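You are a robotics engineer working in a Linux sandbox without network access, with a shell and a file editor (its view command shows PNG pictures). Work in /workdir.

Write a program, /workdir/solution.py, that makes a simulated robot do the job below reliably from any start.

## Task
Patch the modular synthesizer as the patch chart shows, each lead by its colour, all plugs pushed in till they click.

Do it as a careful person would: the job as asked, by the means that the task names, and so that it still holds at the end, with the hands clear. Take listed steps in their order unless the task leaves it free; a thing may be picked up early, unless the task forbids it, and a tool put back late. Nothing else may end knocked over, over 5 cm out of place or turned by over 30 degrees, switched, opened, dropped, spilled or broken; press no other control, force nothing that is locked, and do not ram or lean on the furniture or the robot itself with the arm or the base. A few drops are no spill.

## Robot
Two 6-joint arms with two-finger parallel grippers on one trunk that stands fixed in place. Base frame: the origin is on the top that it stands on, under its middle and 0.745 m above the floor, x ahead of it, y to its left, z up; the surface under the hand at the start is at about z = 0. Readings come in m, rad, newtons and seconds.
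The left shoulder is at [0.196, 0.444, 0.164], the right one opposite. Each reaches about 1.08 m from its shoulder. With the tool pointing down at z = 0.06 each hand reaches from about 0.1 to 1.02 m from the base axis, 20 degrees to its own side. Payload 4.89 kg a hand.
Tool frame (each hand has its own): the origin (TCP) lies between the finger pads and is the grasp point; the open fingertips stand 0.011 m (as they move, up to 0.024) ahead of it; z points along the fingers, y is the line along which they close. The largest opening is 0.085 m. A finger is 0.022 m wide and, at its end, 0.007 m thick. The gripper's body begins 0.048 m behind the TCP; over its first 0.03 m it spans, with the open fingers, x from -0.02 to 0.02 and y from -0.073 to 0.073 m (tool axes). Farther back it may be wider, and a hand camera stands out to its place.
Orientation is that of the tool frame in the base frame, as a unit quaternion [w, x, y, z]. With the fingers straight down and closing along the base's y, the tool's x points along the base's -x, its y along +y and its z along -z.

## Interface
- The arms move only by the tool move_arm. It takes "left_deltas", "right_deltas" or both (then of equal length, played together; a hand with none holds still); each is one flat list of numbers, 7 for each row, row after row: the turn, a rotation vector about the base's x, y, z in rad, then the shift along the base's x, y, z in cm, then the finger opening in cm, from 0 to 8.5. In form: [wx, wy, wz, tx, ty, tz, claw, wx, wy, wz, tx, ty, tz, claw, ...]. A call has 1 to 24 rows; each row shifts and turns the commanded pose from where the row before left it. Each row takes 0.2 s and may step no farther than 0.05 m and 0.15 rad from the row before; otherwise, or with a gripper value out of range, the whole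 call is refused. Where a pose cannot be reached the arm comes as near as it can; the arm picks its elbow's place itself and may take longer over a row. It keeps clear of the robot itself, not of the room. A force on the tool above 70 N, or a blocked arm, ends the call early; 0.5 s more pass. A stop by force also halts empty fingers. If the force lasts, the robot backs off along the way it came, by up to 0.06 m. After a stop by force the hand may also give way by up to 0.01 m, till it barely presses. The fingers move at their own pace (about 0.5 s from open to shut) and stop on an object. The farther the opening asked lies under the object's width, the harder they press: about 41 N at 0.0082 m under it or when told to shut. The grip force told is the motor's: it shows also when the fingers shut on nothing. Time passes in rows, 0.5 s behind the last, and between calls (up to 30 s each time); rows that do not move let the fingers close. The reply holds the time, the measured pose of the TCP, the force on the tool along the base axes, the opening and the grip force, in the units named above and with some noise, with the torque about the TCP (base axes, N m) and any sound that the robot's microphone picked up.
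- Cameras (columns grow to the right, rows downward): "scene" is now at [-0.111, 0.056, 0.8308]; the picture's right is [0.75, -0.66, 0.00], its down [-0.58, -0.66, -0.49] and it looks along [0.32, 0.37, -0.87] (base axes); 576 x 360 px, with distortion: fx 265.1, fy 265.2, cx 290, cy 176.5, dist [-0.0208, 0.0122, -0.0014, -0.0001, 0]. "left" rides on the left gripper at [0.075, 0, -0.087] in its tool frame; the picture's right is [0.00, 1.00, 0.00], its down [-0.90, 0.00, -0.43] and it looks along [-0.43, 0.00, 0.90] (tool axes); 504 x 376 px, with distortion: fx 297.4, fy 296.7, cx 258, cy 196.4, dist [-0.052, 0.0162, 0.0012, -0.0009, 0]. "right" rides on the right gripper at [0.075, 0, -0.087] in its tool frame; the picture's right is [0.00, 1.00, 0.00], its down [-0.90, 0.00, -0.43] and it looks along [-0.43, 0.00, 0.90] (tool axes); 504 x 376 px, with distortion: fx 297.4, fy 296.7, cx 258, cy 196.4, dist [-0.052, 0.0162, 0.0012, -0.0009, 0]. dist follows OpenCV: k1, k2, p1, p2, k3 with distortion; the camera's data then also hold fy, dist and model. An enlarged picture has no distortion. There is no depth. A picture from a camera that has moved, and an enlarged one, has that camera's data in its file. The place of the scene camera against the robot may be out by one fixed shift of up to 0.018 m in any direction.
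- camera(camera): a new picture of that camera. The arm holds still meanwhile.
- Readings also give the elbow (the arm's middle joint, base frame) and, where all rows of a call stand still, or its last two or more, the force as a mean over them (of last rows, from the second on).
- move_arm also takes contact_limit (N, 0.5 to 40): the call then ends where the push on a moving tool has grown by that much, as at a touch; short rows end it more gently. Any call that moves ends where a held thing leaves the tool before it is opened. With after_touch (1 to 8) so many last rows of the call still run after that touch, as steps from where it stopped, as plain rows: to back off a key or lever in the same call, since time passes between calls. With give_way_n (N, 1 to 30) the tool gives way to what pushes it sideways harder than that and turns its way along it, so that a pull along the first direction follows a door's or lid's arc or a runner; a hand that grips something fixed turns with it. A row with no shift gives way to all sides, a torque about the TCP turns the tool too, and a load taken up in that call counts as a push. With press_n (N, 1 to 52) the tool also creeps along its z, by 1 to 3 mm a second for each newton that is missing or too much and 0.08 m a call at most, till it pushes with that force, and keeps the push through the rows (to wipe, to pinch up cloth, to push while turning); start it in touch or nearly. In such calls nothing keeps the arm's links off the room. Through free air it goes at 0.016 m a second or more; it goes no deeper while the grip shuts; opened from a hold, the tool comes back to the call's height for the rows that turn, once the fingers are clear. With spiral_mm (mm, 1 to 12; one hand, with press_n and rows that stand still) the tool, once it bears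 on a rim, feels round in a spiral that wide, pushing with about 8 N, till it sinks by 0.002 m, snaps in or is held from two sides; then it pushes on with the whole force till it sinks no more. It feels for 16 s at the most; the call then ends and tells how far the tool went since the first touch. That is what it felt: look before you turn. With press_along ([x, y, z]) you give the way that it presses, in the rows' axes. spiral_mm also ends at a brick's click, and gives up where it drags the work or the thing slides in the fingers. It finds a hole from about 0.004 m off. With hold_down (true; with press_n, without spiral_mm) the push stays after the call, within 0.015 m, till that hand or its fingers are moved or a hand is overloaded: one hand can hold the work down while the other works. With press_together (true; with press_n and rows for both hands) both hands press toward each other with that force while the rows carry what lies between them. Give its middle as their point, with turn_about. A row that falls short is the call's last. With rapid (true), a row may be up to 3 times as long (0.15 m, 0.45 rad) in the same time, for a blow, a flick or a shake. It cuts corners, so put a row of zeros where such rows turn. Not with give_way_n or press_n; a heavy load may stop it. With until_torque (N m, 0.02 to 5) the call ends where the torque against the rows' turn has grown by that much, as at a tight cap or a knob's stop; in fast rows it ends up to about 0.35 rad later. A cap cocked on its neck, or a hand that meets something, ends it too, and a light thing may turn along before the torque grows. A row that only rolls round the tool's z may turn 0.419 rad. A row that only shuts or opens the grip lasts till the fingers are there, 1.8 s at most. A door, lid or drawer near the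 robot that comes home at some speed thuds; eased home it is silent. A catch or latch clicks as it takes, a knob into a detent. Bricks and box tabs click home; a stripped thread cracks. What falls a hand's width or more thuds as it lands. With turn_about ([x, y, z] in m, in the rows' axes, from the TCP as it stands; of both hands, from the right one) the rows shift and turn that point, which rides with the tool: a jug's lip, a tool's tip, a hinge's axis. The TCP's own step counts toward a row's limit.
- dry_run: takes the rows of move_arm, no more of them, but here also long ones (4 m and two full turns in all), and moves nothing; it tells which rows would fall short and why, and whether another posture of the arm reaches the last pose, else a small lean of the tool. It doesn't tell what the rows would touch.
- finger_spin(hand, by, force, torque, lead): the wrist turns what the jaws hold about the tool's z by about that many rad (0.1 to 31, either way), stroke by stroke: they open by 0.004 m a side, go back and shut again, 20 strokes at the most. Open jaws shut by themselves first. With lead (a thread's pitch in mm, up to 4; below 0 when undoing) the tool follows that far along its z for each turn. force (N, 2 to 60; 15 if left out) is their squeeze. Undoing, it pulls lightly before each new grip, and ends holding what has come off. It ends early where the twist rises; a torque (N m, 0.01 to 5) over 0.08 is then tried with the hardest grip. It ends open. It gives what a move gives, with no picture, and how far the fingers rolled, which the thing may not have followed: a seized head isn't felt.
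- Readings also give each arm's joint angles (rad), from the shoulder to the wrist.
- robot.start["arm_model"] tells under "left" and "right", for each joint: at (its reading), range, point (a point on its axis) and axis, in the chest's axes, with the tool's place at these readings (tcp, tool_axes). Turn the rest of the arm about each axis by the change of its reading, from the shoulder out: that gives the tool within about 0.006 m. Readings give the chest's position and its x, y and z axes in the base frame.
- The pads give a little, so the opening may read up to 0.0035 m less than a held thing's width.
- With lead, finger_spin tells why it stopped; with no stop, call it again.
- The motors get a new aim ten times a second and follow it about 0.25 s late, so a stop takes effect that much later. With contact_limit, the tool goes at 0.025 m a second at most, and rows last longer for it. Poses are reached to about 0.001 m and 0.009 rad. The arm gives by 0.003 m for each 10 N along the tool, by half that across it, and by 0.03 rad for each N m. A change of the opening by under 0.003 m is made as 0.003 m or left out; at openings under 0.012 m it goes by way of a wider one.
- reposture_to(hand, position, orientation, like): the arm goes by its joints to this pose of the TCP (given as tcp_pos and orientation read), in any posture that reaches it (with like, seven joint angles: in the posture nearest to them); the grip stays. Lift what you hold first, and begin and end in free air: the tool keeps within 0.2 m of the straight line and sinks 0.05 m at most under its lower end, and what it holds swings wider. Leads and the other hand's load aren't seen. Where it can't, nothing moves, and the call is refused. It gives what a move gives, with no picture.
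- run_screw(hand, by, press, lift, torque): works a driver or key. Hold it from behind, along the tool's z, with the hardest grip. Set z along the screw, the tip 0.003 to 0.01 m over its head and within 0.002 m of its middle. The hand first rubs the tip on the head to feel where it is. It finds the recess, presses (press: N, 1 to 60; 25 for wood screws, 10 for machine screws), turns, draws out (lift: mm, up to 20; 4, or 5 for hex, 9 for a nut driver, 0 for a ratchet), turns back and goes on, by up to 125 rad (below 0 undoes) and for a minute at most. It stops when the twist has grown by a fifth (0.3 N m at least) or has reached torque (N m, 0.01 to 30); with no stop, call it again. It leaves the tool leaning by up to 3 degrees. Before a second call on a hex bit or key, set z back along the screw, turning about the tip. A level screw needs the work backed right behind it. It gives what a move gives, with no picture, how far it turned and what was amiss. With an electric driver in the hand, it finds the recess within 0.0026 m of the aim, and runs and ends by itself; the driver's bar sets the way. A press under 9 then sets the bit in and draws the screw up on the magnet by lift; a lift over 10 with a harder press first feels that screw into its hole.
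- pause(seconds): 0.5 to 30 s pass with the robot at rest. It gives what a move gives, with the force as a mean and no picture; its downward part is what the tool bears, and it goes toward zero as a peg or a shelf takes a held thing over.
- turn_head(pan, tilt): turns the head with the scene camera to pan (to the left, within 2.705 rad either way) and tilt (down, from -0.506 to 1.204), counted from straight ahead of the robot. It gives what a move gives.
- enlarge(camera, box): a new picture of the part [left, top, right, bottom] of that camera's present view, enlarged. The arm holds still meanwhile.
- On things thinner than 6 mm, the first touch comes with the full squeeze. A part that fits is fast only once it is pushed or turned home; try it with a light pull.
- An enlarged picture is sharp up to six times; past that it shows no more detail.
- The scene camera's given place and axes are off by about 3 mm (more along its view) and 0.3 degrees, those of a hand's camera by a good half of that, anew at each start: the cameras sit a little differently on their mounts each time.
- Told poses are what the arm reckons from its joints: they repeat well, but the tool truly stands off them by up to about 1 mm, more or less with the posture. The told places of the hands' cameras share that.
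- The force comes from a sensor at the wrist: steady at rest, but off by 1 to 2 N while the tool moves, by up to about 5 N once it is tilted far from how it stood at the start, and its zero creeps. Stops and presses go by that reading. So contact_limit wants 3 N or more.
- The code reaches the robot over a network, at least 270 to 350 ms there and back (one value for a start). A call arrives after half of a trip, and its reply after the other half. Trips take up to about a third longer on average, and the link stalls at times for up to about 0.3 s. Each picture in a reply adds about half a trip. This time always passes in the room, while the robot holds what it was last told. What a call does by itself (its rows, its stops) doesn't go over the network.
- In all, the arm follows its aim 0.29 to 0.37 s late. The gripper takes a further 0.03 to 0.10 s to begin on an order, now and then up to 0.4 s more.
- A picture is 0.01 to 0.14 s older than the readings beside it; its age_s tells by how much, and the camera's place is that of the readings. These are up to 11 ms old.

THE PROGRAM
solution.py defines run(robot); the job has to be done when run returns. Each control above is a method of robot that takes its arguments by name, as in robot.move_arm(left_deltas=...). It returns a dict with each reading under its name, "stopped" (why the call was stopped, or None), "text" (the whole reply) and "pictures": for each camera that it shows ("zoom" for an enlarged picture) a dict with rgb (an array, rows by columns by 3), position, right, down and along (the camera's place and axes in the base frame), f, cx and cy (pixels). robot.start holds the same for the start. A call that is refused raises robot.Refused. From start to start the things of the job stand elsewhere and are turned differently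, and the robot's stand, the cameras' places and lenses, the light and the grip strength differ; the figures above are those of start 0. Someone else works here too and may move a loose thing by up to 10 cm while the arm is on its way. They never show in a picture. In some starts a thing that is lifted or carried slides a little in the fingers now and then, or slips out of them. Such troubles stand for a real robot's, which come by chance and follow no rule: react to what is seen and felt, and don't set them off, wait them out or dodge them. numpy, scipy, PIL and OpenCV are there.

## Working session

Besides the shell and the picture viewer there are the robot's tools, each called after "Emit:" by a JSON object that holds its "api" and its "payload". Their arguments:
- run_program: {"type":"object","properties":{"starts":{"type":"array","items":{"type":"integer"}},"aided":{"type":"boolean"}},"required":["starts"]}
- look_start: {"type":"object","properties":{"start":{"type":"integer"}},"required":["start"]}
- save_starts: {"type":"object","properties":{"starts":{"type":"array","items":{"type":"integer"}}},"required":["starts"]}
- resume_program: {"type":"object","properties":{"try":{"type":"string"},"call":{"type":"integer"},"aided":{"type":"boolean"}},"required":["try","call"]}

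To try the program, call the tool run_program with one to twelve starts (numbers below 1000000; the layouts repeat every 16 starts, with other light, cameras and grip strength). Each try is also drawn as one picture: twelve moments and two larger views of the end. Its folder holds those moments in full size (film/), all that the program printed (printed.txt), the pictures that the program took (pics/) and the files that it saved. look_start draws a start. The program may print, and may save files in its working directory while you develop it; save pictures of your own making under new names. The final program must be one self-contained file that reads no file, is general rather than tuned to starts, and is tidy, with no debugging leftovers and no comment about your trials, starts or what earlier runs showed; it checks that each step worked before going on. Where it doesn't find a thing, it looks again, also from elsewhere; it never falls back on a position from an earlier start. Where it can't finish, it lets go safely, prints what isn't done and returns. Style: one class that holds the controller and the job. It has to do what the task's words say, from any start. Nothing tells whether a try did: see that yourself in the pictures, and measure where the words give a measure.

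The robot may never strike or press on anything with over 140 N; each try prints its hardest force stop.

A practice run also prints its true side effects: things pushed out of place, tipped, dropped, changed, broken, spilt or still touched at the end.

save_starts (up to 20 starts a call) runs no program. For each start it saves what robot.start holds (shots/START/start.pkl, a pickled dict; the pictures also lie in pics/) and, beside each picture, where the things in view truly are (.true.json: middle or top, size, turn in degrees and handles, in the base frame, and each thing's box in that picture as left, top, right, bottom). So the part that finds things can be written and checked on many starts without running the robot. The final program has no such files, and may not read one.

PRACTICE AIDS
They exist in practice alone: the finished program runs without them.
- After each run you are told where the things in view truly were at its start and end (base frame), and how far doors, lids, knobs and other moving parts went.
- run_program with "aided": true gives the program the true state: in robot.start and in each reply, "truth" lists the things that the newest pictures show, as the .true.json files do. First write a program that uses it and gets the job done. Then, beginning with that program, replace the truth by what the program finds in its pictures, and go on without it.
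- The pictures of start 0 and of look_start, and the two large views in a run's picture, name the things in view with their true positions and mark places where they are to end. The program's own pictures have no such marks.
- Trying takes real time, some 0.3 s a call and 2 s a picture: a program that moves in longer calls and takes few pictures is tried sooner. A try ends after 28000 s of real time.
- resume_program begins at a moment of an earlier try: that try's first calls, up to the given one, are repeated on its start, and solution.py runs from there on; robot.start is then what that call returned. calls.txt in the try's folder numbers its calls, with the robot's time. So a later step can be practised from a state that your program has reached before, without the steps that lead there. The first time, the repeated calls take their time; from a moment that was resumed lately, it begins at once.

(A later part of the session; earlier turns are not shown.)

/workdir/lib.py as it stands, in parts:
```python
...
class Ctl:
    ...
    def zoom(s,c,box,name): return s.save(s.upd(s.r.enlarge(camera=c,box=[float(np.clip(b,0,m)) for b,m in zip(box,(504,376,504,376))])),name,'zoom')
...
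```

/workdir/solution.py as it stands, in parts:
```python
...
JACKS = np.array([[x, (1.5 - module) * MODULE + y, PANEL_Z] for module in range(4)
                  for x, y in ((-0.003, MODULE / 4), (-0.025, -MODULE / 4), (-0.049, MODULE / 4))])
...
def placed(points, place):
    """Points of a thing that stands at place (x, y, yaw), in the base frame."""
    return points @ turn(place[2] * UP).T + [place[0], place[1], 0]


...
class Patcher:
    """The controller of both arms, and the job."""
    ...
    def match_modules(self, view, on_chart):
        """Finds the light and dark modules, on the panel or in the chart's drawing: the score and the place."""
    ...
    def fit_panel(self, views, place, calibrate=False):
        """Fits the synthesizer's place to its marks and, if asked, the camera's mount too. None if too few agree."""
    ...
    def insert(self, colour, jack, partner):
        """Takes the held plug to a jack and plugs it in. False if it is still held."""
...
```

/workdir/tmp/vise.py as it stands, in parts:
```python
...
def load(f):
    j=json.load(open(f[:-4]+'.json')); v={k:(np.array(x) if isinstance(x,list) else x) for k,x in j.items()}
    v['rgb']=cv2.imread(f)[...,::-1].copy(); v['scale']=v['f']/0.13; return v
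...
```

View /workdir/runs/040_start104/film.png

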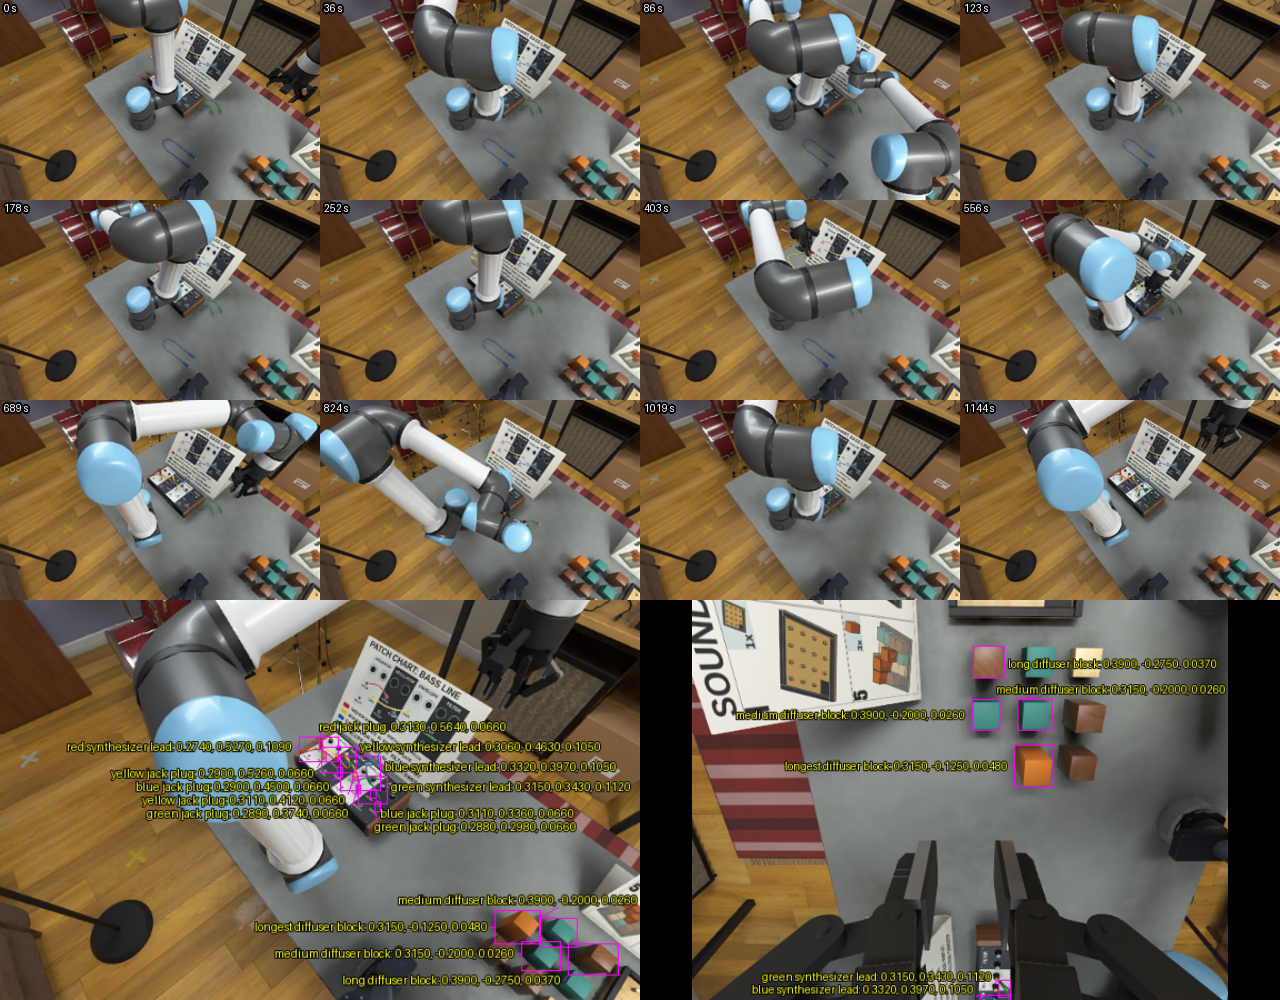

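```bash
cd /workdir && python3 - <<'E'
import json,glob,numpy as np
for f in glob.glob('shots/104/pics/*.true.json'):
    d=json.load(open(f)); 
    L=d if isinstance(d,list) else d.get('things',d)
    for t in L:
        s=json.dumps(t)
        if 'modular' in s or 'chart' in s: print(f[-22:],s[:250])
import solution as S
from scipy.optimize import least_squares
P=np.array([[0.313,0.564],[0.312,0.488],[0.29,0.526],[0.311,0.412],[0.29,0.45],[0.311,0.336],[0.289,0.374],[0.288,0.298]])
J=S.JACKS[[0,3,1,6,4,9,7,10]]
r=least_squares(lambda p:(S.placed(J,p)[:,:2]-P).ravel(),[0.3,0.43,0]); print('end place',r.x[:2],np.degrees(r.x[2])-90,np.abs(r.fun).max())
E
cat pk.py; ls runs/040_start104/pics/*.png | head -40 | xargs -n1 basename | tr '\n' ' '
```

```text
end place [0.31449939 0.43086954] -90.53392892281178 0.00038808215820340664
import sys,glob,json,os
# usage: pk.py run t0 t1 -> pictures taken between those robot times
run,t0,t1=sys.argv[1],float(sys.argv[2]),float(sys.argv[3])
calls=[l.split() for l in open(f'runs/{run}/calls.txt')]
calls=[c for c in calls if len(c)>3 and c[3] in('enlarge','camera')]
fs=[f for f in sorted(glob.glob(f'runs/{run}/pics/*.png'),key=lambda f:int(os.path.basename(f).split('_')[0])) if not os.path.basename(f).startswith('000')]
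calls=calls[-len(fs):]
out=[f for c,f in zip(calls,fs) if t0<=float(c[1])<=t1]
print(' '.join(out))
000_left.png 000_right.png 000_scene.png 008_zoom.png 009_zoom.png 013_zoom.png 014_zoom.png 018_zoom.png 021_zoom.png 025_zoom.png 029_zoom.png 032_zoom.png 033_zoom.png 037_zoom.png 041_zoom.png 044_zoom.png 048_zoom.png 066_zoom.png 073_zoom.png 076_zoom.png 082_zoom.png 093_zoom.png 094_zoom.png 096_zoom.png 100_zoom.png 111_zoom.png 112_zoom.png 116_zoom.png 119_zoom.png 123_zoom.png 126_zoom.png 139_zoom.png 145_zoom.png 148_zoom.png 153_zoom.png 160_zoom.png 161_zoom.png 163_zoom.png 167_zoom.png 177_zoom.png 
```

```bash
cd /workdir && head -c 700 shots/104/pics/000_scene.true.json; echo; grep -o '"name": *"[^"]*"' shots/104/pics/*.true.json | sort | uniq -c | head -40; python3 - <<'E'
import json,glob,os,pickle,numpy as np,cv2
import solution as S
class R: pass
r=R(); r.start=pickle.load(open('shots/104/start.pkl','rb'))
p=S.Patcher(r)
calls=[l.split() for l in open('runs/040_start104/calls.txt')]
calls=[c for c in calls if len(c)>3 and c[3]=='enlarge']
fs=[f for f in sorted(glob.glob('runs/040_start104/pics/*zoom.png'),key=lambda f:int(os.path.basename(f).split('_')[0]))]
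print(len(calls),len(fs))
for c,f in zip(calls,fs):
    v=json.load(open(f[:-3]+'json'))
    v={k:(np.array(x) if isinstance(x,list) else x) for k,x in v.items()}
    v['rgb']=cv2.imread(f)[...,::-1].copy()
    if v['position'][2]>0.4 and 350<v['f']<750:
        try:
            sc,pl=p.match_modules(v,False)
            if sc>0.6:
                q=p.fit_panel([v],pl)
                if q is not None: print(c[1],os.path.basename(f),round(sc,2),q[:2].round(4),round(np.degrees(q[2]),1))
        except Exception as e: pass
E
```

```text
{"time_s": 0.0, "things": [{"name": "red synthesizer lead", "centre": [0.243, 0.586, 0.003], "corners": [[0.288, 0.633, 0.006], [0.183, 0.58, 0.002], [0.187, 0.558, 0.002], [0.308, 0.587, 0.002]], "top_z": 0.006, "box": [257, 143, 270, 156]}, {"name": "red jack plug", "centre": [0.232, 0.645, 0.006], "size": [0.012, 0.012, 0.05], "yaw": -168.0, "tilt": 90, "foot_top_z": [0.0, 0.012], "box": [252, 136, 262, 144]}, {"name": "red jack plug", "centre": [0.283, 0.656, 0.006], "size": [0.012, 0.012, 0.05], "yaw": 11.0, "tilt": 90, "foot_top_z": [0.0, 0.012], "box": [261, 128, 272, 135]}, {"name": "yellow synthesizer lead", "centre": [0.423, 0.669, 0.003], "corners": [[0.401, 0.728, 0.006], [0.399,
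      2 shots/104/pics/000_left.true.json:"name": "blue jack plug"
      1 shots/104/pics/000_left.true.json:"name": "blue synthesizer lead"
      2 shots/104/pics/000_left.true.json:"name": "green jack plug"
      1 shots/104/pics/000_left.true.json:"name": "green synthesizer lead"
      1 shots/104/pics/000_left.true.json:"name": "long diffuser block"
      1 shots/104/pics/000_left.true.json:"name": "longest diffuser block"
      2 shots/104/pics/000_left.true.json:"name": "medium diffuser block"
      2 shots/104/pics/000_left.true.json:"name": "red jack plug"
      1 shots/104/pics/000_left.true.json:"name": "red synthesizer lead"
      2 shots/104/pics/000_left.true.json:"name": "yellow jack plug"
      1 shots/104/pics/000_left.true.json:"name": "yellow synthesizer lead"
      2 shots/104/pics/000_right.true.json:"name": "blue jack plug"
      1 shots/104/pics/000_right.true.json:"name": "blue synthesizer lead"
      2 shots/104/pics/000_right.true.json:"name": "green jack plug"
      1 shots/104/pics/000_right.true.json:"name": "green synthesizer lead"
      1 shots/104/pics/000_right.true.json:"name": "long diffuser block"
      1 shots/104/pics/000_right.true.json:"name": "longest diffuser block"
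      2 shots/104/pics/000_right.true.json:"name": "medium diffuser block"
      2 shots/104/pics/000_right.true.json:"name": "red jack plug"
      1 shots/104/pics/000_right.true.json:"name": "red synthesizer lead"
      2 shots/104/pics/000_right.true.json:"name": "yellow jack plug"
      1 shots/104/pics/000_right.true.json:"name": "yellow synthesizer lead"
      2 shots/104/pics/000_scene.true.json:"name": "blue jack plug"
      1 shots/104/pics/000_scene.true.json:"name": "blue synthesizer lead"
      2 shots/104/pics/000_scene.true.json:"name": "green jack plug"
      1 shots/104/pics/000_scene.true.json:"name": "green synthesizer lead"
      1 shots/104/pics/000_scene.true.json:"name": "long diffuser block"
      1 shots/104/pics/000_scene.true.json:"name": "longest diffuser block"
      2 shots/104/pics/000_scene.true.json:"name": "medium diffuser block"
      2 shots/104/pics/000_scene.true.json:"name": "red jack plug"
      1 shots/104/pics/000_scene.true.json:"name": "red synthesizer lead"
      2 shots/104/pics/000_scene.true.json:"name": "yellow jack plug"
      1 shots/104/pics/000_scene.true.json:"name": "yellow synthesizer lead"
154 154
16.6 014_zoom.png 0.92 [0.3152 0.4283] -0.5
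35.2 032_zoom.png 0.92 [0.3151 0.428 ] -0.5
146.1 111_zoom.png 0.91 [0.3152 0.4279] -0.5
247.6 177_zoom.png 0.9 [0.315  0.4279] -0.5
361.6 247_zoom.png 0.89 [0.3151 0.428 ] -0.5
468.7 310_zoom.png 0.88 [0.3151 0.4277] -0.4
579.6 380_zoom.png 0.88 [0.3149 0.4278] -0.4
684.7 442_zoom.png 0.87 [0.3147 0.4274] -0.5
782.1 504_zoom.png 0.87 [0.3148 0.4278] -0.4
844.4 538_zoom.png 0.87 [0.3149 0.4278] -0.5
1018.9 636_zoom.png 0.87 [0.3152 0.4282] -0.5
1122.9 695_zoom.png 0.86 [0.3144 0.4275] -0.5
```

```bash
cd /workdir && cat > tmp/drift.py <<'E'
import json,glob,os,pickle,sys,numpy as np,cv2
sys.path.insert(0,'/workdir')
import solution as S
from multiprocessing import Pool
class R: pass
def job(run):
    r=R(); r.start=pickle.load(open('shots/104/start.pkl','rb'))
    p=S.Patcher(r)
    fs=sorted(glob.glob(run+'/pics/*zoom.png'),key=lambda f:int(os.path.basename(f).split('_')[0]))
    out=[]
    for f in fs:
        v=json.load(open(f[:-3]+'json'))
        v={k:(np.array(x) if isinstance(x,list) else x) for k,x in v.items()}
        if v['position'][2]>0.4 and 350<v['f']<750:
            v['rgb']=cv2.imread(f)[...,::-1].copy()
            try:
                sc,pl=p.match_modules(v,False)
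                if sc>0.8:
                    q=p.fit_panel([v],pl)
                    if q is not None: out.append(q)
            except Exception: pass
    o=np.array(out)
    return f"{run} n={len(o)} max shift {1000*np.linalg.norm(o[:,:2]-o[0,:2],axis=1).max():.1f} mm, turn {np.degrees(np.abs(o[:,2]-o[0,2]).max()):.1f} deg"
if __name__=='__main__':
    with Pool(4) as P: print('\n'.join(P.map(job,sorted(glob.glob('runs/04[01]_*')))))
E
OMP_NUM_THREADS=1 timeout 560 python3 tmp/drift.py; grep -nE "open\(|pickle|truth|import os|imwrite|start [0-9]|trial|TODO|debug" solution.py; md5sum solution.py
```

```text
fd1514a169c92d00460c458026710bf5  solution.py
multiprocessing.pool.RemoteTraceback: 
"""
Traceback (most recent call last):
  File "/workdir/tmp/drift.py", line 23, in job
    return f"{run} n={len(o)} max shift {1000*np.linalg.norm(o[:,:2]-o[0,:2],axis=1).max():.1f} mm, turn {np.degrees(np.abs(o[:,2]-o[0,2]).max()):.1f} deg"
                                                             ~^^^^^^
IndexError: too many indices for array: array is 1-dimensional, but 2 were indexed
"""

The above exception was the direct cause of the following exception:

Traceback (most recent call last):
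  File "/workdir/tmp/drift.py", line 25, in <module>
    with Pool(4) as P: print('\n'.join(P.map(job,sorted(glob.glob('runs/04[01]_*')))))
                                       ~~~~~^^^^^^^^^^^^^^^^^^^^^^^^^^^^^^^^^^^^^^^^
IndexError: too many indices for array: array is 1-dimensional, but 2 were indexed
```

```bash
cd /workdir && sed -i "s/350<v\['f'\]<750/330<v['f']<1300/; s/sc>0.8/sc>0.7/; s/    o=np.array(out)/    if not out: return run+' no view'\n    o=np.array(out)/" tmp/drift.py && OMP_NUM_THREADS=1 timeout 570 python3 tmp/drift.py
```

```text
runs/040_start100 n=11 max shift 0.7 mm, turn 0.1 deg
runs/040_start101 n=10 max shift 0.9 mm, turn 0.1 deg
runs/040_start102 n=1 max shift 0.0 mm, turn 0.0 deg
runs/040_start103 n=10 max shift 1.1 mm, turn 0.1 deg
runs/040_start104 n=12 max shift 1.1 mm, turn 0.1 deg
runs/040_start105 n=10 max shift 1.3 mm, turn 0.1 deg
runs/040_start106 n=11 max shift 1.3 mm, turn 0.1 deg
runs/040_start107 n=11 max shift 1.3 mm, turn 0.1 deg
runs/041_start108 n=10 max shift 0.5 mm, turn 0.1 deg
runs/041_start109 n=7 max shift 0.7 mm, turn 0.1 deg
runs/041_start110 n=6 max shift 1.4 mm, turn 0.2 deg
runs/041_start111 n=12 max shift 0.7 mm, turn 0.2 deg
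runs/041_start112 n=4 max shift 1.5 mm, turn 0.0 deg
runs/041_start113 n=4 max shift 1.6 mm, turn 0.2 deg
runs/041_start114 n=7 max shift 0.5 mm, turn 0.2 deg
runs/041_start115 n=12 max shift 1.4 mm, turn 0.2 deg
```

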